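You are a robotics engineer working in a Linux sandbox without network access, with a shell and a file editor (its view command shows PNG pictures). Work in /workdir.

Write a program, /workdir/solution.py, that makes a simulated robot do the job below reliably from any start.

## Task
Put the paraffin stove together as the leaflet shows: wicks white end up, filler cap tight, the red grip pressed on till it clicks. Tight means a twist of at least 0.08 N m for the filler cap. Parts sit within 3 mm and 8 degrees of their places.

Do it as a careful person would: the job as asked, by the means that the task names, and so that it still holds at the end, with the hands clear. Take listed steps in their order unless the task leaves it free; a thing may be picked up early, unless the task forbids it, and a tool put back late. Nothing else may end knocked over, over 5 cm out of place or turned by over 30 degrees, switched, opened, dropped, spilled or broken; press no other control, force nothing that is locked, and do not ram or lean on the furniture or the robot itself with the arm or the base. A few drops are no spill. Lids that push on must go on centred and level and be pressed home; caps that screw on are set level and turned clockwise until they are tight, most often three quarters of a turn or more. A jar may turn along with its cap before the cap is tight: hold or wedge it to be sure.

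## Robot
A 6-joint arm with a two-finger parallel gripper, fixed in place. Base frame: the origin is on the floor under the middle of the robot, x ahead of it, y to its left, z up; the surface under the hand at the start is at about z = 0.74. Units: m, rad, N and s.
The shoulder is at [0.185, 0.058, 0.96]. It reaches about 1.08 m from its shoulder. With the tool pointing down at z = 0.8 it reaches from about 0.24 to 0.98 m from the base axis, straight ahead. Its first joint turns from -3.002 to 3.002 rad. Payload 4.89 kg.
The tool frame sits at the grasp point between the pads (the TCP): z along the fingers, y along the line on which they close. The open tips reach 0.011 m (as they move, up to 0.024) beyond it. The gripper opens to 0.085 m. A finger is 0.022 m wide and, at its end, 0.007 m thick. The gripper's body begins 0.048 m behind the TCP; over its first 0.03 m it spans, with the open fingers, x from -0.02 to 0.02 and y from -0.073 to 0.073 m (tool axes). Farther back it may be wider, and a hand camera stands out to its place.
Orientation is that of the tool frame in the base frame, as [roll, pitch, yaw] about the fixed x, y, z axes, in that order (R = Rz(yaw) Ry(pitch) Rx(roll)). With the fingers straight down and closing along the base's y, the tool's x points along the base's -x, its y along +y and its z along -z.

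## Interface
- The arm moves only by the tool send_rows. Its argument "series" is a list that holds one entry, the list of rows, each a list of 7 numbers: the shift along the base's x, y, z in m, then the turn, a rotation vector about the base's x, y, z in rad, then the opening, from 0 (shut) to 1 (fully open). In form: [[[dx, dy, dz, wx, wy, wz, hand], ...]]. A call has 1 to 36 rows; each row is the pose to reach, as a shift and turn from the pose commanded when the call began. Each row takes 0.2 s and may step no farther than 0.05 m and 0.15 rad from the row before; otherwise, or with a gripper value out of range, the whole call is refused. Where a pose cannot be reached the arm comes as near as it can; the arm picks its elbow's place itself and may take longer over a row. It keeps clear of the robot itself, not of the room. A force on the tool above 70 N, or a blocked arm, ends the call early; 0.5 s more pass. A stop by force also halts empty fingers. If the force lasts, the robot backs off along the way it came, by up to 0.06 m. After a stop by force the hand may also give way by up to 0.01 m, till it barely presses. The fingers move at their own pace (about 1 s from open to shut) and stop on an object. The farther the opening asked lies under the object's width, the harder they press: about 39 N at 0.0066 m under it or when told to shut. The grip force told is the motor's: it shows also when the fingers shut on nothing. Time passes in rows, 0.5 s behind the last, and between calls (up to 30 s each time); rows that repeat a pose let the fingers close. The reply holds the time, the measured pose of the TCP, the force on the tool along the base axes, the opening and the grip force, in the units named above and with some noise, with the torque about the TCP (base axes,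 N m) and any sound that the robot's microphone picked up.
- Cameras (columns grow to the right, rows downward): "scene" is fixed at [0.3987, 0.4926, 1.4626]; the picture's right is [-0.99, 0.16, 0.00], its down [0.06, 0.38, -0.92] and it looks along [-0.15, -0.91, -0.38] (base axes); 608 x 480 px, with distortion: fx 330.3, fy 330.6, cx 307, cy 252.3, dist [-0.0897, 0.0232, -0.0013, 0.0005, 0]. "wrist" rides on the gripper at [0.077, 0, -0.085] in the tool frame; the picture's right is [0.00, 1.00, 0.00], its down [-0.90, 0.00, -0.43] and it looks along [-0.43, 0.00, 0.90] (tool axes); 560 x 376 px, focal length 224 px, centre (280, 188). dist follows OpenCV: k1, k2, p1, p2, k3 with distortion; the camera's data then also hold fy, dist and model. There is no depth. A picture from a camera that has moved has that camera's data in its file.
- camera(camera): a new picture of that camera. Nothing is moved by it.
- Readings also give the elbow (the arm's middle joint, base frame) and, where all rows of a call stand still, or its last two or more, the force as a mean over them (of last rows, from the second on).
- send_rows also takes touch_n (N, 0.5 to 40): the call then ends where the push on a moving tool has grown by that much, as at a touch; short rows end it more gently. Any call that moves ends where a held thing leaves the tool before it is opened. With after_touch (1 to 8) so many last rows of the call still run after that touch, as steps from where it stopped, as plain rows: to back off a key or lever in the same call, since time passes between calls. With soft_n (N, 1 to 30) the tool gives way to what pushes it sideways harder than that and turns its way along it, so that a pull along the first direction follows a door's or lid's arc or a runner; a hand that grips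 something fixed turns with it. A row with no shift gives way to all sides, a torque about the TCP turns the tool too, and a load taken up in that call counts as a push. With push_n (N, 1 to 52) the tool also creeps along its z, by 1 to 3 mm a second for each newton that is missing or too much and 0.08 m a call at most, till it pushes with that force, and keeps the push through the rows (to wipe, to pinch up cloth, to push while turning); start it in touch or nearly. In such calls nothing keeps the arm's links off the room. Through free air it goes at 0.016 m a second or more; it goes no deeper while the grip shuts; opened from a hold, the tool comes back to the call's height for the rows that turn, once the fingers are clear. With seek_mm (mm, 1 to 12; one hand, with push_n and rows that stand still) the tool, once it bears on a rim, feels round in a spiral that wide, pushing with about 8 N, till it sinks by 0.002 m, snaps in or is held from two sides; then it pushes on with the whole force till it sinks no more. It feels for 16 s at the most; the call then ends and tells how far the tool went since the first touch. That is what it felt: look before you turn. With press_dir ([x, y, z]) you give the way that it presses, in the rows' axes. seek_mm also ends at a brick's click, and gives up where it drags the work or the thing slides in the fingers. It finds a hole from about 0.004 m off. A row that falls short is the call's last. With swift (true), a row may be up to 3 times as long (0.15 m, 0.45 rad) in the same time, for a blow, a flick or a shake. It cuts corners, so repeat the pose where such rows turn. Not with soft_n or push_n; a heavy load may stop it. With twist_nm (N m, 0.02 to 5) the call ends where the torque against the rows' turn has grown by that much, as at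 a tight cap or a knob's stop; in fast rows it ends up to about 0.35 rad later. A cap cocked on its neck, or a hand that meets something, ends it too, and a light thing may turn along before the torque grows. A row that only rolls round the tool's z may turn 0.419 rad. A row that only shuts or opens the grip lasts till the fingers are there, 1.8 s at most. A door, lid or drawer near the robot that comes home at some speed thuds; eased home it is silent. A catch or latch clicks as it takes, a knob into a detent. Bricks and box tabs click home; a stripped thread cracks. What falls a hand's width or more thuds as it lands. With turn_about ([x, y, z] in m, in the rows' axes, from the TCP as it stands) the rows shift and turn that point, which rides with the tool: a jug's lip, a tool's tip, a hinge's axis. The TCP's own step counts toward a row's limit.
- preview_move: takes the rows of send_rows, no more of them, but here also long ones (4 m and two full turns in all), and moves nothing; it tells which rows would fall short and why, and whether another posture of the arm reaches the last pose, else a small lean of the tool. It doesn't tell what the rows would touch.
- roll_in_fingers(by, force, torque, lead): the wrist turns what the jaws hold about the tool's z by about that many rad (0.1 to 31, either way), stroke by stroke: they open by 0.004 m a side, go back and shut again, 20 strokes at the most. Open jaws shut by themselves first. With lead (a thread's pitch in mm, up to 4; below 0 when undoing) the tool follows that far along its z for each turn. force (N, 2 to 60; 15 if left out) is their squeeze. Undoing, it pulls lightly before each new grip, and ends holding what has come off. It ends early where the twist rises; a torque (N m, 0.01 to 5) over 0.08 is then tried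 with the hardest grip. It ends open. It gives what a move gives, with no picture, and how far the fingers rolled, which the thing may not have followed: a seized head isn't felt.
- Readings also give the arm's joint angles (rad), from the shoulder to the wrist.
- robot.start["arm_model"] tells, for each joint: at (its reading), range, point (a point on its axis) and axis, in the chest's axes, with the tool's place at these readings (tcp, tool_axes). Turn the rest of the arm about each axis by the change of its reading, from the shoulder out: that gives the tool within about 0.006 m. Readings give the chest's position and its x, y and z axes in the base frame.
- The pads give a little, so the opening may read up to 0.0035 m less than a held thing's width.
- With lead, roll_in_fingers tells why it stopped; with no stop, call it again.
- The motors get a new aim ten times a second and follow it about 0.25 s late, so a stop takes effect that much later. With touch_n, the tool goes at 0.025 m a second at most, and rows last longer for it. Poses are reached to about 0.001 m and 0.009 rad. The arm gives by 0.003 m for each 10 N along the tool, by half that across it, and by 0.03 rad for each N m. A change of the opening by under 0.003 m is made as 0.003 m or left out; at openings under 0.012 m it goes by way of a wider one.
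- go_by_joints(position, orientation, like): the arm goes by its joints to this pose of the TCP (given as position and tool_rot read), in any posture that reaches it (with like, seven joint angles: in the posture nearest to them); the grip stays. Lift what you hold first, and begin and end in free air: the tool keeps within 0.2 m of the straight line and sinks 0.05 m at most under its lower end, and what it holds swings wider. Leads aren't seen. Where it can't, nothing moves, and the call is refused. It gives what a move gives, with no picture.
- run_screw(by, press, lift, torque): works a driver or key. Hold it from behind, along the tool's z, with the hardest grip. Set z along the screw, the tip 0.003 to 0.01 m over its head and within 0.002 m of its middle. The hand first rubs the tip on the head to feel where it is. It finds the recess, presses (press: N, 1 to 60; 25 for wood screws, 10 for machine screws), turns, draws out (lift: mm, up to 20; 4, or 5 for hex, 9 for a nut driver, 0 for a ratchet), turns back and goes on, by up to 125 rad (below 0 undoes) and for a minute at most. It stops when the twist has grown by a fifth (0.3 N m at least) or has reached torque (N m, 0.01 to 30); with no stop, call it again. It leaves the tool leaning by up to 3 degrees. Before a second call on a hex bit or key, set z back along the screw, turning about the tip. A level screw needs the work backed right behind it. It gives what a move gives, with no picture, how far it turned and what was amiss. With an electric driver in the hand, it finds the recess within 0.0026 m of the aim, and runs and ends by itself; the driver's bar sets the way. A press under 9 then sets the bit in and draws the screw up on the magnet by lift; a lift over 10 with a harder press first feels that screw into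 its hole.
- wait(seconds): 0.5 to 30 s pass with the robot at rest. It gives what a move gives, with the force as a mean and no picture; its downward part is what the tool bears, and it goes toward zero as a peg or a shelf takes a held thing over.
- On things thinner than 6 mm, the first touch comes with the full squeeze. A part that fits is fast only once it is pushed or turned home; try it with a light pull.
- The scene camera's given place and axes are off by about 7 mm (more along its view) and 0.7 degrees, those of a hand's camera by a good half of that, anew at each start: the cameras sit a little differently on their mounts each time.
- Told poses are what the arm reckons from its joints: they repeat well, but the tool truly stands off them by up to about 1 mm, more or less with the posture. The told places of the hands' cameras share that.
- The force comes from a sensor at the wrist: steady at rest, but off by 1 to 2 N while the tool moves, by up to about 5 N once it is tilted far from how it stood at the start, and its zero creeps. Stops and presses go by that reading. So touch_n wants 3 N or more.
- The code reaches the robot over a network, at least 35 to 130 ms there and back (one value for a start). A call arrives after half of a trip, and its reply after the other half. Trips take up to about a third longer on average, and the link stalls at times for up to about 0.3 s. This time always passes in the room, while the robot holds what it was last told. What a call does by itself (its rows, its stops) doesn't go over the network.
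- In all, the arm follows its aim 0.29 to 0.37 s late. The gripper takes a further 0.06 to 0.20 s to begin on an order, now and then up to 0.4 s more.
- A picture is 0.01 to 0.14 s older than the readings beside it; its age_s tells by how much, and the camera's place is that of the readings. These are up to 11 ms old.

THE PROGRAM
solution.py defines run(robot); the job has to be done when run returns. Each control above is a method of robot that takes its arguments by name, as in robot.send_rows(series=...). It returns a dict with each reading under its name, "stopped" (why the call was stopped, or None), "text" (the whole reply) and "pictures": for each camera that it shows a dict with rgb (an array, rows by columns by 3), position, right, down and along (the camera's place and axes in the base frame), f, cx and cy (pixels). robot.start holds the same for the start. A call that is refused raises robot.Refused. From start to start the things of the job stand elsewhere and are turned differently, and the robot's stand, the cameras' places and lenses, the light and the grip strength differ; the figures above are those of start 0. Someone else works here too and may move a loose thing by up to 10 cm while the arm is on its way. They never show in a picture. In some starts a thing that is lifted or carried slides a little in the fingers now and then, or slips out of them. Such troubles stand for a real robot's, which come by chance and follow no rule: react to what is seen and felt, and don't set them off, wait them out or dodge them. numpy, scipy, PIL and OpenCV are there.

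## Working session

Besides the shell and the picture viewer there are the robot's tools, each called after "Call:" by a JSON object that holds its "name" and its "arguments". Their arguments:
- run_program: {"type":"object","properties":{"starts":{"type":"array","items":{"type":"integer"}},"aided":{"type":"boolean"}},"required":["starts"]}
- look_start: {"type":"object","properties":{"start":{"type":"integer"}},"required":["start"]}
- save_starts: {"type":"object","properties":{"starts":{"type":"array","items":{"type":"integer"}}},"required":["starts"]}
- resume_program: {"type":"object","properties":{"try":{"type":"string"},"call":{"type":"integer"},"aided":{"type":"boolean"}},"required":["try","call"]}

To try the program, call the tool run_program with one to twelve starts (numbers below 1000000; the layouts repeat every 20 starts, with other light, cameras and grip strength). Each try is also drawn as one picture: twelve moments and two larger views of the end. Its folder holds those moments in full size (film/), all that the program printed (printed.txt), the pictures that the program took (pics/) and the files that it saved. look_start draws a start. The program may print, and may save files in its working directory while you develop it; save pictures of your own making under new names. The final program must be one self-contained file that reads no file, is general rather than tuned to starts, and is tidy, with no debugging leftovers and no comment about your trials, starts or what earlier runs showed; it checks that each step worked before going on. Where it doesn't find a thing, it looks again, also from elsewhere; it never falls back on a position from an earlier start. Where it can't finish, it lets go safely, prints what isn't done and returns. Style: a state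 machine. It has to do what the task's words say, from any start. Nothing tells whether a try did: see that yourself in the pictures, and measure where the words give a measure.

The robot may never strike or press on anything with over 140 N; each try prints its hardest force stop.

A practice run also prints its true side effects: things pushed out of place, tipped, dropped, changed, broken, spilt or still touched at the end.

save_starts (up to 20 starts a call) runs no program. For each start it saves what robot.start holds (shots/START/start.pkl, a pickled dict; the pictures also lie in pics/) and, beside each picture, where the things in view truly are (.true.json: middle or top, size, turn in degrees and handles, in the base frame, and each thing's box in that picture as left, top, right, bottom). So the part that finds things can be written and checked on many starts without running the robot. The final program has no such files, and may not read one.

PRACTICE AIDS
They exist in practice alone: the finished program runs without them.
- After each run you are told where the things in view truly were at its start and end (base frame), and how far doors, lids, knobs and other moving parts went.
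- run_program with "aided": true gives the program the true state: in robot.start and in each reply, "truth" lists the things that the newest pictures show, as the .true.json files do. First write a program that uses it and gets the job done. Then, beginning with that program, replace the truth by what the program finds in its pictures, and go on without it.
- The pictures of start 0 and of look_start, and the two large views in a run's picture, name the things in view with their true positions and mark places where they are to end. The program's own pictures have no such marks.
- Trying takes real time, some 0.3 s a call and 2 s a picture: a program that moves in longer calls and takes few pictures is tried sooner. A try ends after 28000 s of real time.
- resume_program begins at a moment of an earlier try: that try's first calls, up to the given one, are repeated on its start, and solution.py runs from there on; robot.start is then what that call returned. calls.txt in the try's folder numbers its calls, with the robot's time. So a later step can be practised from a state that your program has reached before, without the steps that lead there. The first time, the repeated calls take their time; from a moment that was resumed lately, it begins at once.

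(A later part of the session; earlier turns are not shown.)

```bash
cd /workdir; cat src/e_fit.py src/e_tumble.py
```

```text
# ---------------------------------------------------------------- fitting shapes to pictures

def unhidden(points, view, others):
    """Which points the view can see; `others` are (shape, pose) pairs that may hide them."""
    clear = view.sees(points)
    for shape, pose in others:
        back = pose.inv()
        clear[clear] &= ~shape.hides(back(view.camera.p), back(points[clear]))
    return clear


def in_sight(shape, pose, view, others=()):
    edges = shape.outline(pose.inv()(view.camera.p))
    return edges[unhidden(pose(edges[:, :3]), view, others)]


class Fit:
    """The pose that lays a shape's edges onto those in the pictures.

    `slack` says how far the pose may be off (shift and turn, in `frame`), and `play` how far the camera
    may be. `support` is the share of the `count` edge points in sight that the pictures bear out.
    """

    def __init__(self, shape, pose, views, slack, others=(), frame=None, play=np.zeros(6), spans=(5, 3, 2, 1.5)):
        self.shape, self.views, self.frame = shape, views, frame or Pose(pose.p)
        self.local = self.frame.inv() @ pose
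        self.scale = np.concatenate([slack, play])
        self.state = np.zeros(12)
        for span in spans:
            self.match(span, others)
            self.solve(span)
        self.pose, self.change = self.unpack(self.state)
        self.support = float(self.clarity @ (abs(self.misses(self.state)) < 0.9) / max(self.count, 12))
        self.evidence = (self.support - 0.5) * self.count

    def unpack(self, state):
        step = state * self.scale
        return self.frame @ Pose(step[:3], turn(step[3:6])) @ self.local, step[6:]

    def match(self, span, others):
        self.pairs, self.clarity, self.count = [], np.zeros(0), 0
        pose, change = self.unpack(self.state)
        for view in self.views:
            edges = in_sight(self.shape, pose, view, others)
            if len(edges):
                clarity, places, normals = view.edges_near(pose(edges[:, :3]), edges[:, 3:6] @ pose.R.T,
                                                           edges[:, 9:], span, view.error + change)
                self.pairs.append((view, edges[:, :3], places, normals))
                self.clarity = np.concatenate([self.clarity, clarity])
                self.count += len(edges)

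    def misses(self, state):
        pose, change = self.unpack(state)
        return np.concatenate([[]] + [((view.project(pose(points), view.error + change) - places) * normals).sum(1)
                                      for view, points, places, normals in self.pairs])

    def solve(self, span):
        """One step of robust least squares, with the slack as the prior."""
        free = np.flatnonzero(self.scale)
        misses = self.misses(self.state)
        slopes = np.stack([(self.misses(self.state + 0.01 * np.eye(12)[k]) - misses) / 0.01 for k in free], 1)
        step = np.zeros(len(free))
        for width in np.linspace(0.5, 0.25, 6) * span:
            weights = 1.5 * self.clarity / (1 + ((misses + slopes @ step) / width) ** 2)
            normal = slopes.T @ (slopes * weights[:, None]) + np.eye(len(free))
            step = -np.linalg.solve(normal, slopes.T @ (weights * misses) + self.state[free])
        self.state[free] += step


def fit_camera(shape, pose, views):
    """Fit a thing and the camera's mounting together, from several first guesses: the best Fit and error."""
    results = []
    for guess in 0.007 * np.vstack([np.zeros(6), np.eye(6)[:3], -np.eye(6)[:3]]):
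        for view in views:
            view.correct(guess)
        start = Pose(pose.p + at_height(views[0].told.R @ guess[:3], 0), pose.R)
        fit = Fit(shape, start, views, [0.01, 0.01, 0, 0, 0, 0.03], play=[0.006] * 3 + [0.008] * 3,
                  spans=(12, 10, 8, 6, 4, 3, 2, 1.5, 1.5))
        results.append((fit, guess + fit.change))
    return max(results, key=lambda result: result[0].support)


def fit_held(kind, pose, view, others):
    """Fit a part in the fingers, allowing that it has slid down or swung since it was taken."""
    pinch = view.tool @ Pose([0, 0, tip_reach(view.gap) - 0.009])
    still = Fit(kind.shape, pose, [view], [0.001, 0.0007, 0.0003, 0.008, 0.02, 0.008], others, pinch)
    edges = kind.shape.outline(pose.inv()(view.camera.p))
    lever = np.linalg.norm(pose(edges[:, :3]) - pinch.p, axis=1).max()
    guesses, scores = [], []
    for swing in np.arange(-12, 13) * 0.003 / lever if kind.period else (-0.02, 0, 0.02):
        for slide in np.arange(0, min(kind.shape.height - kind.tips - 0.002, 0.024), 0.0015):
            guess = pinch @ Pose([0, 0, 0], turn([0, swing, 0])) @ pinch.inv() @ Pose(pose.p - UP * slide, pose.R)
            fit, seen = view.agreement(guess(edges[:, :3]), edges[:, 3:6] @ guess.R.T, 1)
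            guesses.append((guess, np.array([slide, swing * lever])))
            scores.append((fit * seen).sum() / (seen.sum() + 0.2 * len(edges)) - 0.1 * abs(swing))
    picks = []
    for k in np.argsort(scores)[::-1]:
        if len(picks) < 4 and all(abs(guesses[k][1] - move).sum() > 0.005 for _, move in picks):
            picks.append(guesses[k])
    slid = max((Fit(kind.shape, guess, [view], [0.0003, 0.0007, 0.0015, 0.008, 0.02, 0.008], others, pinch,
                    spans=(3, 2, 1.5)) for guess, _ in picks), key=lambda fit: fit.support)
    return slid if slid.support > still.support + 0.1 else still


def colour_match(kind, pose, views, table, others=()):
    """How well the pictures show the kind's colour at this pose, from 0 to 1."""
    match = 1.0
    for coat in kind.coats:
        points = pose(coat.points)
        values = np.concatenate([coat.likeness(view.tints(points, table))[unhidden(points, view, others)]
                                 for view in views])
        match *= values.sum() / max(len(values), 3) if coat is kind.coat else (values.sum() + 3) / (len(values) + 3)
    return float(match)


def likely_spots(kind, view, table, centre, span):
    """Upright poses round `centre` at which colour and edges suggest the kind, the best first."""
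    steps = np.arange(-span, span, 0.004)
    spots = centre + np.stack([*np.meshgrid(steps, steps), np.zeros((len(steps),) * 2)], -1).reshape(-1, 3)
    coat = kind.coat
    spots = spots[view.sees(spots + coat.points[0]) | view.sees(spots + coat.points[3])]
    skin = spots[:, None] + coat.points
    seen = view.sees(skin)
    colour = (coat.likeness(view.tints(skin, table)) * seen).sum(1) / np.maximum(seen.sum(1), 0.6 * len(coat.points))
    keep = np.argsort(-colour)[:min(600 if kind.period else 3000, (colour > 0.3).sum())]
    spots, colour = spots[keep], colour[keep]
    angles = np.arange(0, kind.period, 0.1) if kind.period else np.zeros(1)
    scores = np.zeros((len(angles), len(spots)))
    for row, angle in zip(scores, angles):
        edges = spun(kind.shape.edges[::1 + len(kind.shape.edges) // 150], angle)
        points = spots[:, None] + edges[:, :3]
        fit, seen = view.agreement(points, edges[:, 3:6], 2)
        seen *= ((view.camera.p - points) * edges[:, 6:9]).sum(2) >= 0
        row[:] = colour ** 0.5 * (fit * seen).sum(1) / (seen.sum(1) + 0.1 * len(edges))
    best, poses = scores.max(0), []
    while len(poses) < 3 and len(best) and best.max() > 0.04:
        k = best.argmax()
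        poses.append(Pose(spots[k], yawed(angles[scores[:, k].argmax()])))
        best[np.linalg.norm(spots - spots[k], axis=1) < 0.012] = 0
    return poses


def on_table(kind, pose, views, table, others):
    """Whether bare table shows round a thing that stands at this pose."""
    points = pose(hoop(kind.shape.radius + 0.012, 0, count=24))
    others = [*others, (kind.shape, pose)]
    tints = np.concatenate([view.tints(points, table)[unhidden(points, view, others)] for view in views])
    return (abs(tints[:, :2]).max(1) < 0.06).sum() > 0.25 * len(tints)


def search(kind, views, table, centre, span, others=(), height_slack=0.0):
    """Where the kind stands upright, within `span` of `centre`: a Fit, or None."""
    best, merit = None, 0.0
    slack = [0.006, 0.006, height_slack, 0, 0, 0.1 * bool(kind.period)]
    for view in views:
        for pose in likely_spots(kind, view, table, centre, span):
            fit = Fit(kind.shape, pose, views, slack, others)
            colour = colour_match(kind, fit.pose, views, table, others)
            free = all(shape.distance(place.inv()(fit.pose(kind.coat.points))).min() > 0 for shape, place in others)
            if (free and fit.support > 0.45 and colour > 0.4 and fit.support * colour ** 0.3 > merit
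                    and on_table(kind, fit.pose, views, table, others)):
                best, merit = fit, fit.support * colour ** 0.3
    return best


def bare_table(points, views, table):
    """Which points of the table's plane some view shows to be bare."""
    return np.any([view.sees(points) & (abs(view.tints(points, table)[..., :2]).max(-1) < 0.06) for view in views], 0)


def find_leaflet(stove, views, table):
    """The pose of the leaflet that leans behind the stove, from the line where its paper begins; or None."""
    grid = np.stack(np.meshgrid(np.arange(-0.36, -0.13, 0.004), np.arange(-0.5, 0.5, 0.004), 0), -1)[:, :, 0]
    points = stove(grid)
    paper = np.any([view.sees(points) & (PAPER.likeness(view.tints(points, table)) > 0.5) for view in views], 0)
    paper &= ~bare_table(points, views, table)
    paper = grid[cv2.morphologyEx(paper.astype(np.uint8), cv2.MORPH_OPEN, np.ones((5, 2))) > 0]
    if len(paper) < 100:
        return None
    bands = []
    for angle in np.arange(-0.35, 0.35, 0.025):
        turned = paper @ yawed(angle)
        front = np.percentile(turned[:, 0], 99.5)
        bands.append((turned[turned[:, 0] > front - 0.025, 1], front, angle))
    band, front, angle = max(bands, key=lambda found: len(found[0]))
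    foot = Pose([front, (band.min() + band.max()) / 2, 0], turn([0, -0.33, 0]))
    return stove @ Pose([0, 0, 0], yawed(angle)) @ foot


def green_spots(view, height):
    """The places at this height that look most like the stove's green tank, the best first."""
    steps = np.arange(-1.2, 1.2, 0.01)
    grid = np.stack([*np.meshgrid(steps, steps), np.full((len(steps),) * 2, height)], -1)
    red, green, blue = np.moveaxis(view.colour(grid), -1, 0)
    mask = ((green > 1.25 * red + 2) & (green > 1.1 * blue + 2)).astype(np.float32)
    score = (cv2.blur(mask, (25, 25)) - cv2.blur(mask, (45, 45))) * (np.linalg.norm(grid[..., :2], axis=2) < 1.2)
    spots = []
    while len(spots) < 3 and score.max() > 0.03:
        spots.append(grid[np.unravel_index(score.argmax(), score.shape)])
        score[np.linalg.norm(grid - spots[-1], axis=2) < 0.25] = 0
    return spots


# ---------------------------------------------------------------- finding a part that has fallen

def coloured_places(kind, views, table, centre, span):
    """Places in the air above the table that show the kind's colour in nearly all the views."""
    steps = np.arange(-span, span, 0.004)
    grid = centre + np.stack(np.meshgrid(steps, steps, np.arange(0.004, 0.23, 0.005)), -1).reshape(-1, 3)
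    votes, against = np.zeros(len(grid)), np.zeros(len(grid))
    for view in views:
        seen = view.sees(grid)
        like = sample(kind.coat.likeness(view.tints(None, table)).astype(np.float32), view.project(grid))
        keep = against + seen * (1 - like) < 0.3 * len(views) + 0.2
        grid, votes, against = grid[keep], (votes + seen * like)[keep], (against + seen * (1 - like))[keep]
    return grid[votes > np.maximum(1.4 * against, 1.2)]


def rough_merit(kind, middles, axes, views, table, blur):
    """How well edges and colour bear out each of many poses."""
    shape, across = kind.shape, axes.transpose(0, 2, 1)
    edges, axis = shape.edges[::1 + len(shape.edges) // (30 if len(shape.walls) else 80)], axes[:, None, :, 2]

    def placed(points):
        return middles[:, None] + (points - shape.middle) @ across

    fits, counts, colours = 0, 0, 0
    for view in views:
        points, tangents = [placed(edges[:, :3])], [edges[:, 3:6] @ across]
        for _, _, radius, _, foot, top in shape.walls[:1]:
            spine = placed(np.linspace(foot, top, 4 + int((top - foot) / 0.01))[1:-1, None] * UP)
            side = np.cross(axis, view.camera.p - spine)
            near = np.minimum(radius / (np.linalg.norm(side, axis=2, keepdims=True) + 1e-6), 1)
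            for sign in (-1, 1):
                points.append(spine + radius * (near * np.cross(unit(side), axis)
                                                + sign * np.sqrt(1 - near ** 2) * unit(side)))
                tangents.append(np.broadcast_to(axis, spine.shape))
        fit, seen = view.agreement(np.hstack(points), np.hstack(tangents), blur)
        fits, counts = fits + (fit * seen).mean(1), counts + seen.mean(1)
        colours += seen.mean(1) * np.array([coat.likeness(view.tints(placed(coat.points), table)).mean(1)
                                            for coat in kind.coats])
    return (fits / (counts + 1) + 0.03 * blur) * (colours / (counts + 0.01)).prod(0)


def gaps(points, level, others):
    """How far each point is from the table and from all the things."""
    flat_points = points.reshape(-1, 3)
    gap = flat_points[:, 2] - level
    for shape, pose in others:
        near = np.linalg.norm(flat_points - pose(shape.middle), axis=1) < np.hypot(shape.radius, shape.height / 2) + 0.03
        gap[near] = np.minimum(gap[near], shape.distance(pose.inv()(flat_points[near])))
    return gap.reshape(points.shape[:-1])


def tumbled_guesses(kind, views, table, centre, span, others):
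    """Poses in any attitude that the pictures suggest, bred from random ones; the best first."""
    shape, random = kind.shape, np.random.default_rng(len(views))
    places = coloured_places(kind, views, table, centre, span)
    places = places[gaps(places, centre[2], others) > 0.001]
    if not len(places):
        return []
    _, cell, crowd = np.unique(np.round(places / 0.02), axis=0, return_inverse=True, return_counts=True)
    weights, count = crowd[cell.ravel()] ** -0.5, 40000
    tilts = np.where(random.random(count) < 0.6, random.choice([0, 0.5, 0.5, 1], count) * np.pi,
                     np.arccos(random.uniform(-1, 1, count)))
    axes = Rotation.from_euler("ZYZ", np.stack([random.uniform(0, TAU, count), tilts,
                                                random.uniform(0, TAU, count)], 1)).as_matrix()
    offsets = random.choice(kind.coat.points, count) - shape.middle
    middles = places[random.choice(len(places), count, p=weights / weights.sum())] - (axes @ offsets[..., None])[..., 0]
    lever, cloud = max(shape.height / 2, shape.radius), shape.cloud[::1 + len(shape.cloud) // 60] - shape.middle
    for blur, spread in ((4, 0.006), (3, 0.005), (3, 0.004), (2, 0.003), (2, 0.002), (1, 0.0015), (1, 0.001), (1, 0)):
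        above = (middles[:, 2:] + axes[:, 2] @ cloud.T).min(1) > centre[2] - 0.003 - spread
        middles, axes = middles[above], axes[above]
        order = np.argsort(-rough_merit(kind, middles, axes, views, table, blur))
        niches = np.hstack([np.round(middles / 0.015), np.round(axes[:, :, 2] * 1.2)])[order]
        order = order[np.sort(np.unique(niches, axis=0, return_index=True)[1])][:1500]
        room = gaps(middles[order, None] + cloud @ axes[order].transpose(0, 2, 1), centre[2], others)
        order = order[((room < -0.003 - spread).mean(1) < 0.1) & (room.min(1) < 0.012 + 2 * spread)][:200]
        middles, axes = middles[order], axes[order]
        if spread and len(order):
            steps = random.normal(size=(len(order), 25, 6)) * spread * random.uniform(0.3, 1.3, (len(order), 25, 1))
            steps[:, 0] = 0
            middles = (middles[:, None] + steps[..., :3]).reshape(-1, 3)
            axes = turn(steps[..., 3:].reshape(-1, 3) / lever) @ np.repeat(axes, 25, 0)
    return [Pose(middle - axis @ shape.middle, axis) for middle, axis in zip(middles, axes)]


def fit_loose(kind, pose, views, others):
    """Fit a part that may have any attitude."""
    shape = kind.shape
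    slack = [0.003] * 3 + [0.003 / max(shape.height / 2, shape.radius)] * 3
    return Fit(shape, pose, views, slack, others, Pose(pose(shape.middle)), spans=(3, 3, 2, 1.5))


def search_fallen(kind, views, table, centre, span, others, hints=()):
    """Fits of the kind in any attitude within `span` of `centre`, the best first; `hints` are tried too."""
    views, shape = [view.without(others) for view in views], kind.shape
    flip = Pose(2 * shape.middle, turn([np.pi, 0, 0]))
    fits = [fit_loose(kind, pose, views, others) for pose in tumbled_guesses(kind, views, table, centre, span, others)[:24]]
    fits.sort(key=lambda fit: -fit.evidence)
    fits += [fit_loose(kind, pose, views, others) for pose in [*hints, *(fit.pose @ flip for fit in fits[:3])]]
    for fit in fits:
        fit.colour = colour_match(kind, fit.pose, views, table, others)
    return sorted((fit for fit in fits if fit.colour > 0.35), key=lambda fit: -fit.evidence * fit.colour)
```

```bash
cd /workdir; cat src/f_bench.py src/g_job.py
```

```text
# ---------------------------------------------------------------- what stands where, and how to take it

class Part:
    """One part of the stove: where it belongs (in the stove's frame) and where it was last seen."""

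    def __init__(self, kind, seat, stand=None, hole=None):
        self.kind, self.seat, self.stand, self.hole = kind, Pose(seat), stand, hole
        self.pose = None
        self.seated = False
        self.setbacks = 0


class Bench:
    """The stove, the racks and the parts, the parts in the leaflet's order."""

    def __init__(self):
        self.stove = self.leaflet = None
        self.racks = {}
        self.parts = [
            Part(FILLER_CAP, NECK + UP * 0.057), Part(LEVER_GRIP, PIN + UP * LEVER_TOP),
            *[Part(STOVE_WICK, tube + UP * 0.055, WICK_STAND, hole) for tube, hole in zip(TUBES, WICK_HOLES)],
            Part(SMALL, UP * PLATE), Part(FLAME_SPREADER, UP * 0.159), Part(LARGE, UP * PLATE),
            Part(HEAT_SHIELD, UP * PLATE),
            *[Part(STOVE_POST, socket + UP * 0.055, POST_STAND, hole) for socket, hole in zip(SOCKETS, POST_HOLES)],
            Part(POT_RING, UP * 0.195)]

    @property
    def level(self):
        return self.stove.p[2]

    def seat(self, part):
        return self.stove @ part.seat

    def things(self, but=None):
        """Everything known to stand about, as (shape, pose) pairs."""
        things = [(shape, pose) for shape, pose in ((STOVE, self.stove), (LEAFLET, self.leaflet)) if pose]
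        things += [(kind.shape, pose) for kind, pose in self.racks.items()]
        return things + [(p.kind.shape, p.pose) for p in self.parts if p.pose and p is not but]

    def set_rack(self, kind, pose):
        self.racks[kind] = pose
        for part in self.parts:
            if part.stand is kind and part.pose is None:
                part.pose = Pose(pose(part.hole))

    def room(self, tool, gap, but=None, lifts=(0, 0.015, 0.03, 0.05, 0.08)):
        """The least distance between the hand and any thing, as the hand comes down to this pose."""
        balls = hand_balls(gap)
        centres = np.vstack([tool(balls[:, :3]) + UP * lift for lift in lifts])
        radii = np.tile(balls[:, 3], len(lifts))
        return min((shape.distance(pose.inv()(centres)) - radii).min() for shape, pose in self.things(but)
                   if shape is STOVE or flat(pose.p - tool.p) < shape.radius + 0.2)

    def skyline(self, a, b, width, but=None):
        """The top of the highest thing within `width` of the way from a to b."""
        way = np.linspace(a[:2], b[:2], 2 + int(flat(b - a) / 0.01))
        top = -np.inf
        for shape, pose in self.things(but):
            x, y, radius, _, _, z = shape.drums.T
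            tops = pose(np.stack([x, y, z], 1))
            near = np.linalg.norm(tops[:, None, :2] - way, axis=2).min(1) < width + radius
            top = max(top, (tops[:, 2] + radius * np.sin(pose.tilt))[near].max(initial=top))
        return top


class Planner:
    """Chooses how to take a part so that the hand has room and the arm reaches, both there and at the seat."""

    LEANS = (0.0, 0.12, 0.24, 0.36, 0.5)

    def __init__(self, bench, reach):
        self.bench, self.reach = bench, reach

    @staticmethod
    def grasp(kind, lean, style):
        """The tool's pose in the part's frame, with the camera facing along the part's x."""
        axes = hand_down(np.pi * (style < 0) if kind.period else 0, lean)
        pinch = kind.out * (np.array([1.0, 0, 0]) if kind.period else np.array([0, style, 0]))
        pinch = pinch + UP * (kind.tips + 0.009 * np.cos(lean) + 0.011 * np.sin(lean))
        return Pose(pinch - axes[:, 2] * (tip_reach(kind.width) - 0.009), axes)

    @staticmethod
    def spins(kind, pose):
        """The poses that look the same as this one."""
        return [pose @ Pose([0, 0, 0], yawed(a)) for a in np.arange(0, TAU - 0.01, kind.period or TAU / 24)]

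    def cost(self, tool, gap, part, rise):
        heading = abs(self.reach.heading(tool) - self.reach.azimuth(tool.p))
        if heading > 2.3 or self.reach.spare(tool) < 0.008:
            return np.inf
        short = max(0.008 - self.reach.spare(Pose(tool.p + UP * rise, tool.R)), 0)
        room = self.bench.room(tool, gap, part)
        return 0.3 * heading ** 2 + 60 * short + 200 * max(0.01 - room, 0) + 1000 * max(0.002 - room, 0)

    def placing(self, part, grasp):
        """The cheapest of the seat's equal poses for a part held this way, and its cost."""
        options = []
        for seat in self.spins(part.kind, self.bench.seat(part)):
            tool = seat @ grasp
            cost = self.cost(tool, part.kind.width + EASE, part, self.bench.skyline(seat.p, seat.p, 0.03, part)
                             + 0.02 - seat.p[2])
            if cost < np.inf and not part.kind.out:
                eye, mouth = tool(CAMERA) + UP * (part.kind.entry + 0.008), seat([[0, 0, part.kind.entry + 0.008]])
                cost += 0.6 * any(shape.hides(pose.inv()(eye), pose.inv()(mouth))[0]
                                  for shape, pose in self.bench.things(part))
            options.append((cost, seat))
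        return min(options, key=lambda option: option[0])

    def picking(self, part):
        """The tool's pose in the part's frame for the cheapest way to take it and to seat it."""
        kind, best, chosen = part.kind, np.inf, None
        for lean in self.LEANS[:1] if kind is FILLER_CAP else self.LEANS:
            for style in (-1, 1) if kind.out else (1,):
                if 4 * lean < best:
                    grasp = self.grasp(kind, lean, style)
                    base = 4 * lean + self.placing(part, grasp)[0]
                    for pose in self.spins(kind, part.pose):
                        cost = base + self.cost(pose @ grasp, kind.width + kind.play, part, 0.05)
                        if cost < best:
                            best, chosen = cost, part.pose.inv() @ pose @ grasp
        if best > 12:
            raise Trouble(f"there is no way to get at the {kind.name}")
        return chosen


# ---------------------------------------------------------------- the job

PROBES = np.vstack([np.zeros(3), 0.0016 * radial(np.arange(6) * TAU / 6), 0.003 * radial(np.arange(8) * TAU / 8)])


class Job:
    """The state machine: each state is a method that does one step and returns the next state."""

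    LOOSE = (HEAT_SHIELD, LARGE, SMALL, POT_RING, FLAME_SPREADER, FILLER_CAP, LEVER_GRIP)

    def __init__(self, robot):
        self.robot = robot
        self.arm = Arm(robot)
        self.bench = Bench()
        self.planner = Planner(self.bench, self.arm.reach)
        self.error = np.zeros(6)
        self.table = None
        self.views = []
        self.part = self.grasp = self.hold = self.spin = self.target = None

    def run(self):
        state = self.find_stove
        while state:
            try:
                state = state()
            except (Trouble, self.robot.Refused) as trouble:
                print(f"{state.__name__}: {trouble}")
                state = self.recover

    # ---- helpers

    def look(self):
        picture, tool = self.robot.camera(camera="wrist")["pictures"]["wrist"], self.arm.pose
        return View(dict(picture, position=tool(CAMERA)), self.error, tool, self.arm.gap)

    def travel(self, goal):
        """Go up, across and down to a pose, with the hand and what it holds clear of all that stands about."""
        start, held = self.arm.aim, self.part if self.hold else None
        floor = self.bench.level + 0.1 if self.bench.stove else TABLE + 0.28
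        height = max(floor + 0.05, self.bench.skyline(start.p, goal.p, 0.06, held) + 0.05,
                     self.bench.skyline(start.p, goal.p, 0.14, held) - 0.02)
        if held:
            feet = start @ self.hold, goal @ self.hold
            top = self.bench.skyline(feet[0].p, feet[1].p, held.kind.shape.radius + 0.03, held)
            height = max(height, max(top, floor) + 0.025 + start.p[2] - feet[0].p[2])
        corners = [Pose(at_height(pose.p, height), pose.R) for pose in (start, goal) if pose.p[2] < height - 0.002]
        self.arm.go(*corners, goal)

    def look_from(self, ahead, left, height=0.33, spin=0.0):
        """A picture from above a place given from the stove's middle, as seen from its lever."""
        stove = self.bench.stove
        self.travel(self.arm.reach.drawn_in(Pose(stove([-ahead, -left, height]), hand_down(stove.yaw + np.pi + spin))))
        return self.look()

    def search(self, kind, views, centre=None, span=0.7, but=None):
        centre = at_height(self.bench.stove.p if centre is None else centre, self.bench.level)
        return search(kind, views, self.table, centre, span, self.bench.things(but))

    def confirm(self, part, pose, view, slack):
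        """The part's fit near a pose, or None if the picture doesn't show it there."""
        others = self.bench.things(part)
        fit = Fit(part.kind.shape, pose, [view], slack, others)
        colour = colour_match(part.kind, fit.pose, [view], self.table, others)
        return fit if fit.support > 0.4 and colour > 0.3 else None

    # ---- getting one's bearings

    def find_stove(self):
        arm, scene = self.arm, View(self.robot.camera(camera="scene")["pictures"]["scene"])
        sweep = [arm.reach.root + 0.6 * radial(arm.reach.azimuth(arm.aim.p) + a) for a in (0, 0.7, -0.7, 1.4, -1.4)]
        arm.opening = 0.0
        for spot in green_spots(scene, TABLE + 0.045) + sweep:
            azimuth = arm.reach.azimuth(spot)
            above = at_height(spot - 0.06 * radial(azimuth), TABLE + 0.33)
            self.travel(arm.reach.drawn_in(Pose(above, hand_down(azimuth))))
            view = self.look()
            self.table = view.table_colour()
            fit = search(TANK, [view], self.table, at_height(arm.aim.p, TABLE), 0.45, height_slack=0.01)
            if fit:
                self.bench.stove, self.views = Pose(at_height(fit.pose.p, TABLE), fit.pose.R), [view]
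                return self.calibrate
        raise Trouble("the stove is nowhere to be seen")

    def calibrate(self):
        """Learn how the camera sits on the hand, from the stove as seen from several sides and as felt."""
        arm, bench = self.arm, self.bench
        rolls = [self.look_from(0, 0, 0.19, spin) for spin in (-1.9, 1.9, 0)]
        arm.go(Pose(bench.stove([0, 0, BOSS + 0.042]), arm.aim.R))
        if not arm.feel(-UP * 0.035, 3, 0.002):
            raise Trouble("the stove's boss wasn't felt")
        bench.stove.p[2] = arm.pose.p[2] - tip_reach(0) - BOSS
        self.views += [self.look_from(-0.08, 0.33), self.look_from(-0.08, -0.35)]
        fit, error = fit_camera(STOVE, bench.stove, self.views + rolls)
        if fit.support < 0.6:
            raise Trouble("the pictures of the stove don't agree")
        bench.stove, self.error = fit.pose, error
        for view in self.views:
            view.correct(self.error)
        return self.survey

    def survey(self):
        for kind in (WICK_STAND, POST_STAND):
            fit = self.search(kind, self.views)
            if fit:
                self.bench.set_rack(kind, fit.pose)
        for kind in self.LOOSE:
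            fit = self.search(kind, self.views)
            next(part for part in self.bench.parts if part.kind is kind).pose = fit and fit.pose
        return self.choose

    def choose(self):
        self.part = next((part for part in self.bench.parts if not part.seated), None)
        if self.part is None:
            return self.finish
        return self.approach if self.part.pose else self.find_part

    def find_part(self):
        part = self.part
        kind = part.stand or part.kind
        for ahead, left in ((-0.17, -0.15), (-0.17, 0.2), (-0.1, -0.45), (0.1, -0.35), (0.1, 0.3), (0.1, 0)):
            self.arm.opening = 0.0
            fit = self.search(kind, [self.look_from(ahead, left)], but=part)
            if fit:
                if part.stand:
                    self.bench.set_rack(kind, fit.pose)
                else:
                    part.pose = fit.pose
                return self.approach
        raise Trouble(f"the {part.kind.name} is nowhere to be seen")

    # ---- taking a part

    def approach(self):
        part, arm, kind = self.part, self.arm, self.part.kind
        self.grasp = self.planner.picking(part)
        pick = part.pose @ self.grasp
        arm.opening = kind.width + kind.play
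        self.travel(Pose(pick.p + UP * (kind.shape.height - kind.tips + 0.025), pick.R))
        view = self.look()
        slack = [0.001, 0.001, 0, 0, 0, 0] if part.stand else [0.003, 0.003, 0, 0, 0, 0.03 * bool(kind.period)]
        fit = self.confirm(part, part.pose, view, slack)
        if fit:
            part.pose = fit.pose
            return self.take
        fit = None if part.stand else self.search(kind, [view], part.pose.p, 0.15, part)
        part.pose = fit and fit.pose
        raise Trouble(f"the {kind.name} is not where it was")

    def take(self):
        part, arm, kind = self.part, self.arm, self.part.kind
        pick = part.pose @ self.grasp
        arm.go(Pose(pick.p + UP * (kind.shape.height - kind.tips + 0.008), pick.R))
        arm.bring(np.zeros(3), pick.p, 0.001)
        if arm.feel(UP * (pick.p[2] - arm.aim.p[2]), 5):
            raise Trouble(f"the fingers met something on the way down to the {kind.name}")
        arm.set_gap(0)
        if abs(arm.gap - kind.width) > 0.003:
            raise Trouble(f"the fingers shut to {arm.gap:.4f} m, which is not the {kind.name}")
        self.hold = arm.pose.inv() @ part.pose
        self.hold.p[1] = self.grasp.inv().p[1]
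        return self.carry

    def carry(self):
        part, arm, kind = self.part, self.arm, self.part.kind
        if arm.shift(UP * (0.04 if part.stand else 0.015), 0.008):
            raise Trouble(f"the {kind.name} didn't come up freely")
        seat = self.bench.seat(part)
        self.spin = seat.inv() @ self.planner.placing(part, self.hold.inv())[1]
        goal = seat @ self.spin @ self.hold.inv()
        top = self.bench.skyline(seat.p, seat.p, kind.shape.radius + 0.02, part)
        self.travel(Pose(goal.p + UP * (top + 0.022 - seat.p[2]), goal.R))
        return self.aim

    # ---- seating it

    def sight(self):
        """See how the part lies in the fingers and where its seat is, and set the one over the other."""
        part, arm, bench, kind = self.part, self.arm, self.bench, self.part.kind
        view, tool = self.look(), arm.pose
        self.check_hold()
        fit = fit_held(kind, tool @ self.hold, view, bench.things(part))
        if fit.support > 0.4:
            self.hold = tool.inv() @ fit.pose
        others = bench.things(part)[1:] + [(kind.shape, tool @ self.hold)]
        stove = Fit(STOVE, bench.stove, [view], [0.0007, 0.0007, 0, 0, 0, 0.002], others, spans=(3, 2, 1.5))
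        self.target = (stove.pose if stove.support > 0.4 else bench.stove) @ part.seat @ self.spin
        held = tool @ self.hold
        spin = np.cross(held.axis, UP) + UP * wrap(self.target.yaw - held.yaw) * bool(kind.period)
        if np.linalg.norm(spin) > 0.02:
            axes = turn(spin) @ arm.aim.R
            arm.go(Pose(at_height(self.target.p, held.p[2]) - axes @ self.hold.p, axes))
        arm.bring(self.hold.p, self.target.p)

    def check_hold(self):
        if self.arm.lost or self.arm.gap < max(self.part.kind.width - 0.008, 0.001):
            raise Trouble(f"the {self.part.kind.name} has left the fingers")

    def above_seat(self):
        return self.arm.pose(self.hold.p)[2] - self.target.p[2]

    def aim(self):
        kind = self.part.kind
        self.sight()
        drop = self.above_seat() - kind.entry - 0.007
        if drop > 0.025:
            if self.arm.feel(-UP * drop, 5):
                raise Trouble(f"the {kind.name} met something on its way down")
            self.sight()
        return self.insert

    def insert(self):
        arm, kind = self.arm, self.part.kind
        arm.sounds.clear()
        for probe in PROBES:
            arm.feel(-UP * (self.above_seat() + 0.006), kind.push, 0.003)
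            self.check_hold()
            if self.above_seat() < max(0.003, 0.5 * kind.entry):
                return self.tighten if kind is FILLER_CAP else self.release
            slid = max(self.above_seat() - kind.entry - 0.001, 0)
            self.hold = self.hold.nudged(np.r_[-slid * UP @ arm.pose.R, 0, 0, 0])
            arm.shift(UP * (kind.entry + 0.003 - self.above_seat()))
            if not probe.any():
                self.sight()
            arm.bring(self.hold.p, self.target.p + probe)
        raise Trouble(f"the {kind.name} doesn't go into its seat")

    def tighten(self):
        arm = self.arm
        for _ in range(4):
            arm.note(self.robot.roll_in_fingers(by=8, force=30, torque=0.15, lead=2))
            arm.aim, arm.opening = arm.pose, arm.gap
            if "rose to the torque" in arm.reading["text"]:
                return self.release
        raise Trouble("the filler cap doesn't get tight")

    def release(self):
        part, arm, kind = self.part, self.arm, self.part.kind
        if arm.opening == 0:
            arm.set_gap(kind.width + EASE)
        self.hold, part.pose = None, self.target
        arm.shift(UP * (kind.shape.height - kind.tips + 0.02), 0.008)
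        return self.press if kind is LEVER_GRIP else self.check

    def press(self):
        arm, part = self.arm, self.part
        top = part.pose([0, 0, part.kind.shape.height])
        arm.opening = 0.0
        self.arm.go(Pose(top + UP * (tip_reach(0) + 0.018), hand_down(arm.reach.heading(arm.aim))))
        arm.set_gap(0)
        for force in (25, 40):
            if not arm.sounds:
                arm.feel(-UP * 0.04, force, 0.002)
        arm.shift(UP * 0.03)
        if not arm.sounds:
            raise Trouble("the red grip didn't click")
        return self.check

    def check(self):
        part = self.part
        fit = self.confirm(part, part.pose, self.look(), [0.001, 0.001, 0.002, 0.01, 0.01, 0.01])
        part.seated = True
        return self.choose

    # ---- setbacks and the end

    def recover(self):
        arm, part = self.arm, self.part
        if part is None or self.hold or part.setbacks > 2:
            return None
        part.setbacks += 1
        arm.set_gap(part.kind.width + part.kind.play)
        arm.shift(UP * 0.03)
        return self.choose

    def finish(self):
        self.look_from(-0.03, 0, 0.31)
        return None


def run(robot):
    Job(robot).run()
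```

```bash
cd /workdir; cat trace.py y2.py dev.py drops.py t25.py t26.py; ls runs; ls runs/011_* | head -30
```

```text
# ---- development trace
import pickle as _pk
_LOG=[];_N=[0]
def _pp(p): return None if p is None else (p.p.copy(),p.R.copy())
def _mm(v): return '['+' '.join('%.1f'%(1000*x) for x in v)+']'
def _say(*a):
    open('trace.txt','a').write(' '.join(map(str,a))+'\n')
_look0=Job.look
def _look(self):
    v=_look0(self);v.n=_N[0];_N[0]+=1
    b=self.bench
    _LOG.append(dict(n=v.n,state=self._st,tool=_pp(v.tool),gap=v.gap,error=self.error.copy(),table=self.table,hold=_pp(self.hold),part=b.parts.index(self.part) if self.part else None,
        stove=_pp(b.stove),racks={k.name:_pp(p) for k,p in b.racks.items()},poses=[_pp(p.pose) for p in b.parts],t=self.arm.reading['time_s'],
        picture={k:x for k,x in v.picture.items() if k!='rgb'}))
    _LOG[-1]['truth']=_T[0]
    if _T[0] and self.hold: _truth(self)
    _pk.dump(_LOG,open('log.pkl','wb'))
    _say('   pic',v.n);return v
Job.look=_look
_fit0=Fit.__init__;_Q=[0]
def _fit(self,shape,pose,views,*a,**k):
    _fit0(self,shape,pose,views,*a,**k)
    if not _Q[0]:
        nm=[n for n,x in globals().items() if x is shape][0]
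        _say('     fit',nm,'sup %.2f'%self.support,self.count,_mm((self.state*self.scale)[:6]),_mm(self.change) if self.change.any() else '')
Fit.__init__=_fit
_search0=search
def search(kind,*a,**k):
    _Q[0]+=1
    try: f=_search0(kind,*a,**k)
    finally: _Q[0]-=1
    _say('     search',kind.name,f and ('sup %.2f'%f.support,_mm(f.pose.p),'%.0f'%np.degrees(f.pose.yaw)));return f
_cm0=colour_match
def colour_match(*a,**k):
    c=_cm0(*a,**k)
    if not _Q[0]: _say('     colour %.2f'%c)
    return c
_note0=Arm.note
def _note(self,r):
    _note0(self,r)
    ex=[l for l in r['text'].splitlines() if l.split(':')[0].strip() not in ('time_s','position','tool_rot','contact_force','moment','finger_gap','grasp_force','joint angles','elbow','chest position','chest axes','mean force') and not l.startswith('joints allow')]
    _say('      t%.1f'%r['time_s'],_mm(self.pose.p),'F',np.round(self.force,1).tolist(),'gap %.1f'%(1000*r['finger_gap']),' | '.join(('TOUCH' if 'as much as was asked' in e else e[:160]) for e in ex))
Arm.note=_note
def _wrap(name):
    f=getattr(Job,name)
    def g(self,*a):
        self._st=name;p=self.part
        _say('%s %s'%(name,'' if p is None else '%s#%d'%(p.kind.name,self.bench.parts.index(p))))
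        try: r=f(self,*a)
        except Exception as e:
            _say('  !!',repr(e));raise
        if self.hold and self.target and name in('aim','insert'): _say('   above seat %.1f'%(1000*self.above_seat()),'off',_mm((self.arm.pose(self.hold.p)-self.target.p)[:2]),'tilt %.3f'%(self.arm.pose@self.hold).tilt)
        return r
    g.__name__=name;setattr(Job,name,g)
for _n in ('find_stove calibrate survey find_part approach take carry aim insert tighten release press check recover finish inspect put_back search_seat').split():
    if hasattr(Job,_n): _wrap(_n)

_T=[None]
class _Proxy:
    def __init__(s,r): s._r=r
    def __getattr__(s,k): return getattr(s._r,k)
    def camera(s,**k):
        r=s._r.camera(**k);_T[0]=r.get('truth');return r
def _truth(self):
    T=_T[0];T=T['things'] if isinstance(T,dict) else T
    mid=(self.arm.pose@self.hold)([0,0,self.part.kind.shape.height/2])
    T=[t for t in T if self.part.kind.name.split()[-1] in t['name'] and 'centre' in t]
    if T:
        t=min(T,key=lambda t:np.linalg.norm(t['centre']-mid))
        _say('     TRUE-held',_mm((t['centre']-mid)@self.arm.pose.R),'tilt',t.get('tilt'))
_run0=run
def run(robot): _run0(_Proxy(robot))

import random as _rn
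def _seed(self): 
    if not hasattr(self,'_rng'):
        self._rng=r=_rn.Random(int(abs(self.arm.reading['time_s'])*1000+self.bench.stove.p[0]*1e6))
        P=self.bench.parts;self._drop=set();self._skip=set()
        for i in (0,1): (self._drop if r.random()<.85 else self._skip).add(i)
        w=list(range(2,10));r.shuffle(w);self._drop|=set(w[:3]);self._skip|=set(w[6:])
        if r.random()<.5:
            self._drop|={10,11,12,13,17};self._skip|={14,15,16}
        else: self._drop|={14,15,16,17}
        for i in self._skip: P[i].seated=True
_choose0=Job.choose
def _choose(self): _seed(self);return _choose0(self)
_choose.__name__='choose';Job.choose=_choose
_carry0=Job.carry
def _carry(self):
    i=self.bench.parts.index(self.part)
    if i not in self._drop: return _carry0(self)
    part,arm,kind=self.part,self.arm,self.part.kind
    arm.shift(UP*(0.04 if part.stand else 0.015),0.008)
    seat=self.bench.seat(part)
    goal=self.planner.placing(part,self.hold.inv())[1]@self.hold.inv()
    top=self.bench.skyline(seat.p,seat.p,kind.shape.radius+0.02,part)
    rec=[];send=arm.send
    arm.send=lambda poses,**k:(rec.extend(poses),(_ for _ in ()).throw(StopIteration))
    try: self.travel(Pose(goal.p+UP*(top+0.022-seat.p[2]),goal.R))
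    except (StopIteration,RuntimeError): pass
    del arm.send
    n=self._rng.randrange(len(rec));rec=rec[:n+4]
    if len(rec)>30: arm.send(rec[:-20]);n-=len(rec)-20;rec=rec[-20:]
    rows=[[*map(float,q.p-arm.aim.p),*map(float,Rotation.from_matrix(q.R@arm.aim.R.T).as_rotvec()),0 if k<n else min((kind.width+.012)/FULL_GAP,1)] for k,q in enumerate(rec)]
    arm.opening=kind.width+.012
    arm.note(self.robot.send_rows(series=[rows]));arm.aim=arm.pose
    arm.shift(UP*.04,.02)
    self._st='lost';self.hold=None;S=self.bench.stove
    c=S.inv()((part.pose.p+arm.pose.p)/2);self._last=part.pose;part.pose=None;arm.opening=0.
    for a,l,sp in ((-.03,0,0),(0,.16,0),(0,-.16,0),(.13,0,1.6),(-.15,0,-1.6)):
        self.look_from(min(a-c[0],.1),l-c[1],.27,sp)
        _LOG[-1].update(centre=S(c),last=_pp(self._last))
    part.seated=True
    return self.choose
_carry.__name__='carry';Job.carry=_carry
def _rec(self):
    arm,part=self.arm,self.part
    if part is None: return None
    part.setbacks+=1
    if part.setbacks>1 or self.hold: part.seated=True
    if self.hold: part.pose=None
    self.hold=None
    arm.set_gap(part.kind.width + part.kind.play);arm.shift(UP*.04)
    return self.choose
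_rec.__name__='recover';Job.recover=_rec
import glob,pickle,json,time
for f in sorted(glob.glob('/workdir/src/[a-z]_*.py')): exec(compile(open(f).read(),f,'exec'))
from pk import *
np.set_printoptions(precision=4,suppress=True,linewidth=200)
TB=yawed(-np.pi/4)
def overlay(view,items,scale=3,box=None,mask=False,gain=1.0,others=()):
    im=cv2.resize(np.clip(view.picture['rgb'][...,::-1]*float(gain),0,255).astype(np.uint8),None,fx=scale,fy=scale,interpolation=cv2.INTER_CUBIC)
    allp=[]
    if mask:
        m=cv2.resize(view.free,None,fx=scale,fy=scale,interpolation=cv2.INTER_NEAREST)<.5
        im[m]=im[m]*.8+np.array([40,0,40])
    for sh,po in items:
        e=in_sight(sh,po,view,others)
        px=view.project(po(e[:,:3]));allp.append(view.project(po(sh.edges[:,:3])))
        for q in px: cv2.circle(im,tuple(np.round(((q+.5)*scale-.5)*4).astype(int).tolist()),4,(255,0,255),-1,cv2.LINE_AA,2)
    if box:
        a=np.vstack(allp);c=((a.min(0)+a.max(0))/2+.5)*scale
        im=cv2.getRectSubPix(im,(box,box),(float(round(c[0]))+.5,float(round(c[1]))+.5))
    return im
def views_of(run,err=np.zeros(6)):
    out=[]
    for p in load(run):
        if 'tool' in p: t=Pose(*p['tool']);g=p['gap']
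        else:
            t=told_pose(p)@MOUNT1.inv();g=p.get('gap',0.085)
        out.append(View(p,err,t,g))
    return out
_st=pickle.load(open('/workdir/shots/1/start.pkl','rb'))
MOUNT1=Pose(_st['position'],Rotation.from_euler('xyz',_st['tool_rot']).as_matrix()).inv()@told_pose(_st['pictures']['wrist'])
def truth(s):
    T={}
    for c in ('scene','wrist'):
        for t in json.load(open(f'/workdir/shots/{s}/pics/000_{c}.true.json'))['things']:
            T.setdefault(t['name'],{})[tuple(t['centre'])]=t
    return {k:list(v.values()) for k,v in T.items()}
def stove_truth(s):
    W=np.mean([t['centre'] for t in truth(s)['stove wick']],0)
    return Pose(at_height(W+TB@[.14,-.25,0],.74),yawed(.75*np.pi))
CAL1=np.array([-0.0034,0.005,-0.0007,0.0065,0.0041,-0.0019])
def measure(name,obs,make,x0,shape=None,spans=(2,1.5,1.2,1.0),sig=None):
    """obs: list of (view,pose); make(x)->edges"""
    x=np.array(x0,float);sig=np.ones(len(x))*.01 if sig is None else np.array(sig)
    for span in spans:
        pairs=[];n=0
        for v,po in obs:
            e=make(x);keep=v.sees(po(e[:,:3]))&(((po.inv()(v.camera.p)-e[:,:3])*e[:,6:9]).sum(1)>=0)
            if shape is not None: keep&=~shape.hides(po.inv()(v.camera.p),e[:,:3],-.0012)
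            if not keep.any(): continue
            ok,pl,no=v.edges_near(po(e[:,:3]),e[:,3:6]@po.R.T,e[:,9:],span)
            pairs.append((v,po,(ok>.3)&keep,pl,no));n+=keep.sum()
        def res(y):
            e=make(y);return np.concatenate([((v.project(po(e[:,:3]))-pl)*no).sum(1)[ok] for v,po,ok,pl,no in pairs]+[(y-x0)/sig])
        r=least_squares(res,x,loss='cauchy',f_scale=.4,x_scale=.001,diff_step=None);x=r.x
    print(f'{name:14s}',np.round(x*1000,2),'med %.2f'%np.median(abs(r.fun)),'sup %.2f'%((abs(r.fun)<.6).sum()/n),n)
    return x
def circ(r,z,at=(0,0),change=PLAIN,n=48,facing=0):
    a=np.arange(n)*TAU/n
    return edge_rows(at_height(at,z)+r*radial(a),radial(a+np.pi/2),change,facing)
def dsc(r,z0,z1,at=(0,0),change=PLAIN,n=48): return np.vstack([circ(r,z0,at,change,n,1),circ(r,z1,at,change,n,-1)])
def seg(a,b,change=PLAIN,n=12,facing=0):
    a=np.array(a,float);b=np.array(b,float);s=(np.arange(n)+.5)[:,None]/n
    return edge_rows(a+(b-a)*s,np.tile(unit(b-a),(n,1)),change,facing)
def blk(x0,x1,y,z0,z1,change=PLAIN,n=12):
    c=[(x1,y),(x0,y),(x0,-y),(x1,-y),(x1,y)]
    return np.vstack([seg((*c[i],z),(*c[i+1],z),change,n,f) for i in range(4) for z,f in ((z0,1),(z1,-1))])
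def calibrated(s):
    V=views_of(f'007_start{s}');S=stove_truth(s)
    f=Fit(STOVE,S,V,[.01,.01,0,0,0,.03],play=[.005]*3+[.008]*3,spans=(10,8,6,4,3,2,1.5,1.5))
    for v in V: v.correct(f.change)
    return V,f
from PIL import Image
def run_log(run): return pickle.load(open(f'/workdir/runs/{run}/log.pkl','rb'))
def run_view(run,n,log=None):
    e=(log or run_log(run))[n]
    fs=sorted(glob.glob(f'/workdir/runs/{run}/pics/*_wrist.png'))
    L=len(log or run_log(run));fs=fs[len(fs)-L:]
    p=dict(e['picture'],rgb=np.array(Image.open(fs[n]).convert('RGB')))
    if run<'011': p['position']=Pose(*e['tool'])(CAMERA)
    return View(p,fixed(run)[0] if run<'011' and FIX else e['error'],Pose(*e['tool']),e['gap']),e
def bench_of(e):
    b=Bench();b.stove=Pose(*e['stove'])
    for k in (WICK_STAND,POST_STAND):
        if k.name in e['racks']: b.racks[k]=Pose(*e['racks'][k.name])
    for p,q in zip(b.parts,e['poses']): p.pose=q and Pose(*q)
    return b

FIX=False
def fixed(run): return pickle.load(open('/workdir/fix.pkl','rb'))[run]
exec(open('/workdir/dev.py').read())
import os,sys,collections
def cases(pattern='011*'):
    out=[]
    for d in sorted(glob.glob('runs/'+pattern)):
        run=os.path.basename(d);log=run_log(run);g=collections.defaultdict(list)
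        for e in log:
            if e['state']=='lost' and 'centre' in e: g[e['part']].append(e['n'])
        out+=[(run,i,ns) for i,ns in g.items()]
    return out
def things(e):
    T=e['truth'];return T['things'] if isinstance(T,dict) else T
import os
os.environ['OMP_NUM_THREADS']=os.environ['OPENBLAS_NUM_THREADS']='1'
exec(open('/workdir/drops.py').read())
cv2.setNumThreads(1)
from multiprocessing import Pool
C=cases();TR=pickle.load(open('true.pkl','rb'));LF=pickle.load(open('leaf.pkl','rb'))
def true_of(kind,log,ns):
    w=kind.name.split()
    T={tuple(t['centre']):t for n in ns for t in things(log[n]) if w[-1] in t['name'] and (w[-1]!='sleeve' or w[0] in t['name'])}
    return list(T.values())
def do(k):
    run,i,ns=C[k];log=run_log(run);V=[run_view(run,n,log)[0] for n in ns];e=log[ns[0]];b=bench_of(e);part=b.parts[i];kind=part.kind
    b.leaflet=Pose(*LF[run][1:])
    for j,c in enumerate(C[:k]):
        if c[0]==run and j in TR and j!=31: b.parts[c[1]].pose=Pose(*TR[j][:2])
    t=time.time();others=b.things(part);c=at_height(e['centre'],b.level)
    R=search_fallen(kind,V,e['table'],c,0.35,others,[Pose(*e['last']),b.seat(part)])
    T=true_of(kind,log,ns)
    s=f'{k} {kind.name[:7]} {time.time()-t:.0f}s '
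    def d(p):
        if not T: return 999,-1
        m=p([-.01*0,0,kind.shape.height/2]);t=min(T,key=lambda t:np.linalg.norm(t['centre']-m));return 1000*np.linalg.norm(t['centre']-m),t['tilt']
    ok=False
    if R:
        f=R[0];dd,tt=d(f.pose);tl=np.degrees(f.pose.tilt)
        if kind.tube: tl,tt=min(tl,180-tl),min(tt,180-tt)
        ok=dd<(12.5 if kind.period else 3.5) and abs(tl-tt)<6
        s+='s%.2f c%.2f n%d t%.0f'%(f.support,f.colour,f.count,tl)+('' if ok else ' | d %.0f t%d XX'%(dd,tt))
        o=[g for g in R if np.linalg.norm(g.pose(kind.shape.middle)-f.pose(kind.shape.middle))>.02]
        if o and o[0].support>.55: s+=' (other s%.2f n%d)'%(o[0].support,o[0].count)
    return s,[(f.evidence,f.support,f.colour,f.count,0,f.pose.p,f.pose.R) for f in R]
if __name__=='__main__':
    sel=[k for k,c in enumerate(C) if len(sys.argv)<2 or c[1] in eval(sys.argv[1])]
    if len(sys.argv)>2: sel=eval(sys.argv[2])
    sel.sort(key=lambda k:(min(C[k][1],2) if C[k][1]<10 else 14 if 14<=C[k][1]<17 else C[k][1]))
    out=pickle.load(open('found.pkl','rb')) if os.path.exists('found.pkl') else {}
    with Pool(os.cpu_count()) as P:
        for k,(s,R) in zip(sel,P.imap(do,sel)): print(s,flush=True,end=' ; ');out[k]=R
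    pickle.dump(out,open('found.pkl','wb'))
exec(open('/workdir/drops.py').read())
C=cases();F=pickle.load(open('found.pkl','rb'))
sel=eval(sys.argv[1]);rank=int(sys.argv[2]) if len(sys.argv)>2 else 0
rows=[]
for k in sel:
    run,i,ns=C[k];log=run_log(run);b=bench_of(log[ns[0]]);part=b.parts[i];kind=part.kind
    if len(F[k])<=rank: continue
    po=Pose(*F[k][rank][5:7]);m=po(kind.shape.middle)
    ims=[]
    for n in ns[:4]:
        v=run_view(run,n,log)[0];sc=3 if kind.shape.radius<.02 and kind.shape.height<.1 else 1
        ims.append(overlay(v,[(kind.shape,po)],sc,200,others=b.things(part)))
    cv2.putText(ims[0],f'{k} '+' '.join('%d'%x for x in 1000*b.stove.inv()(m)),(3,14),0,.5,(0,0,255),1)
    rows.append(np.hstack(ims))
if len(rows)%2: rows.append(rows[0]*0)
cv2.imwrite('v/a.png',np.vstack([np.hstack(rows[i:i+2]) for i in range(0,len(rows),2)]))
002_start1
003_start1
004_start1
005_start1
006_start1
007_start10
007_start19
007_start4
007_start5
007_start6
007_start7
008_start1
009_start20
009_start22
009_start23
009_start24
009_start25
009_start26
010_start27
010_start28
010_start29
010_start30
010_start31
010_start32
010_start33
010_start34
010_start35
010_start36
010_start37
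010_start38
011_start40
011_start41
011_start42
011_start43
011_start44
011_start45
011_start46
011_start47
011_start48
011_start49
011_start50
011_start51
runs/011_start40:
calls.txt
film
film.png
log.pkl
pics
printed.txt
solution.py
trace.txt

runs/011_start41:
calls.txt
film
film.png
log.pkl
pics
printed.txt
solution.py
trace.txt

runs/011_start42:
calls.txt
film
film.png
log.pkl
pics
printed.txt
solution.py
trace.txt
```

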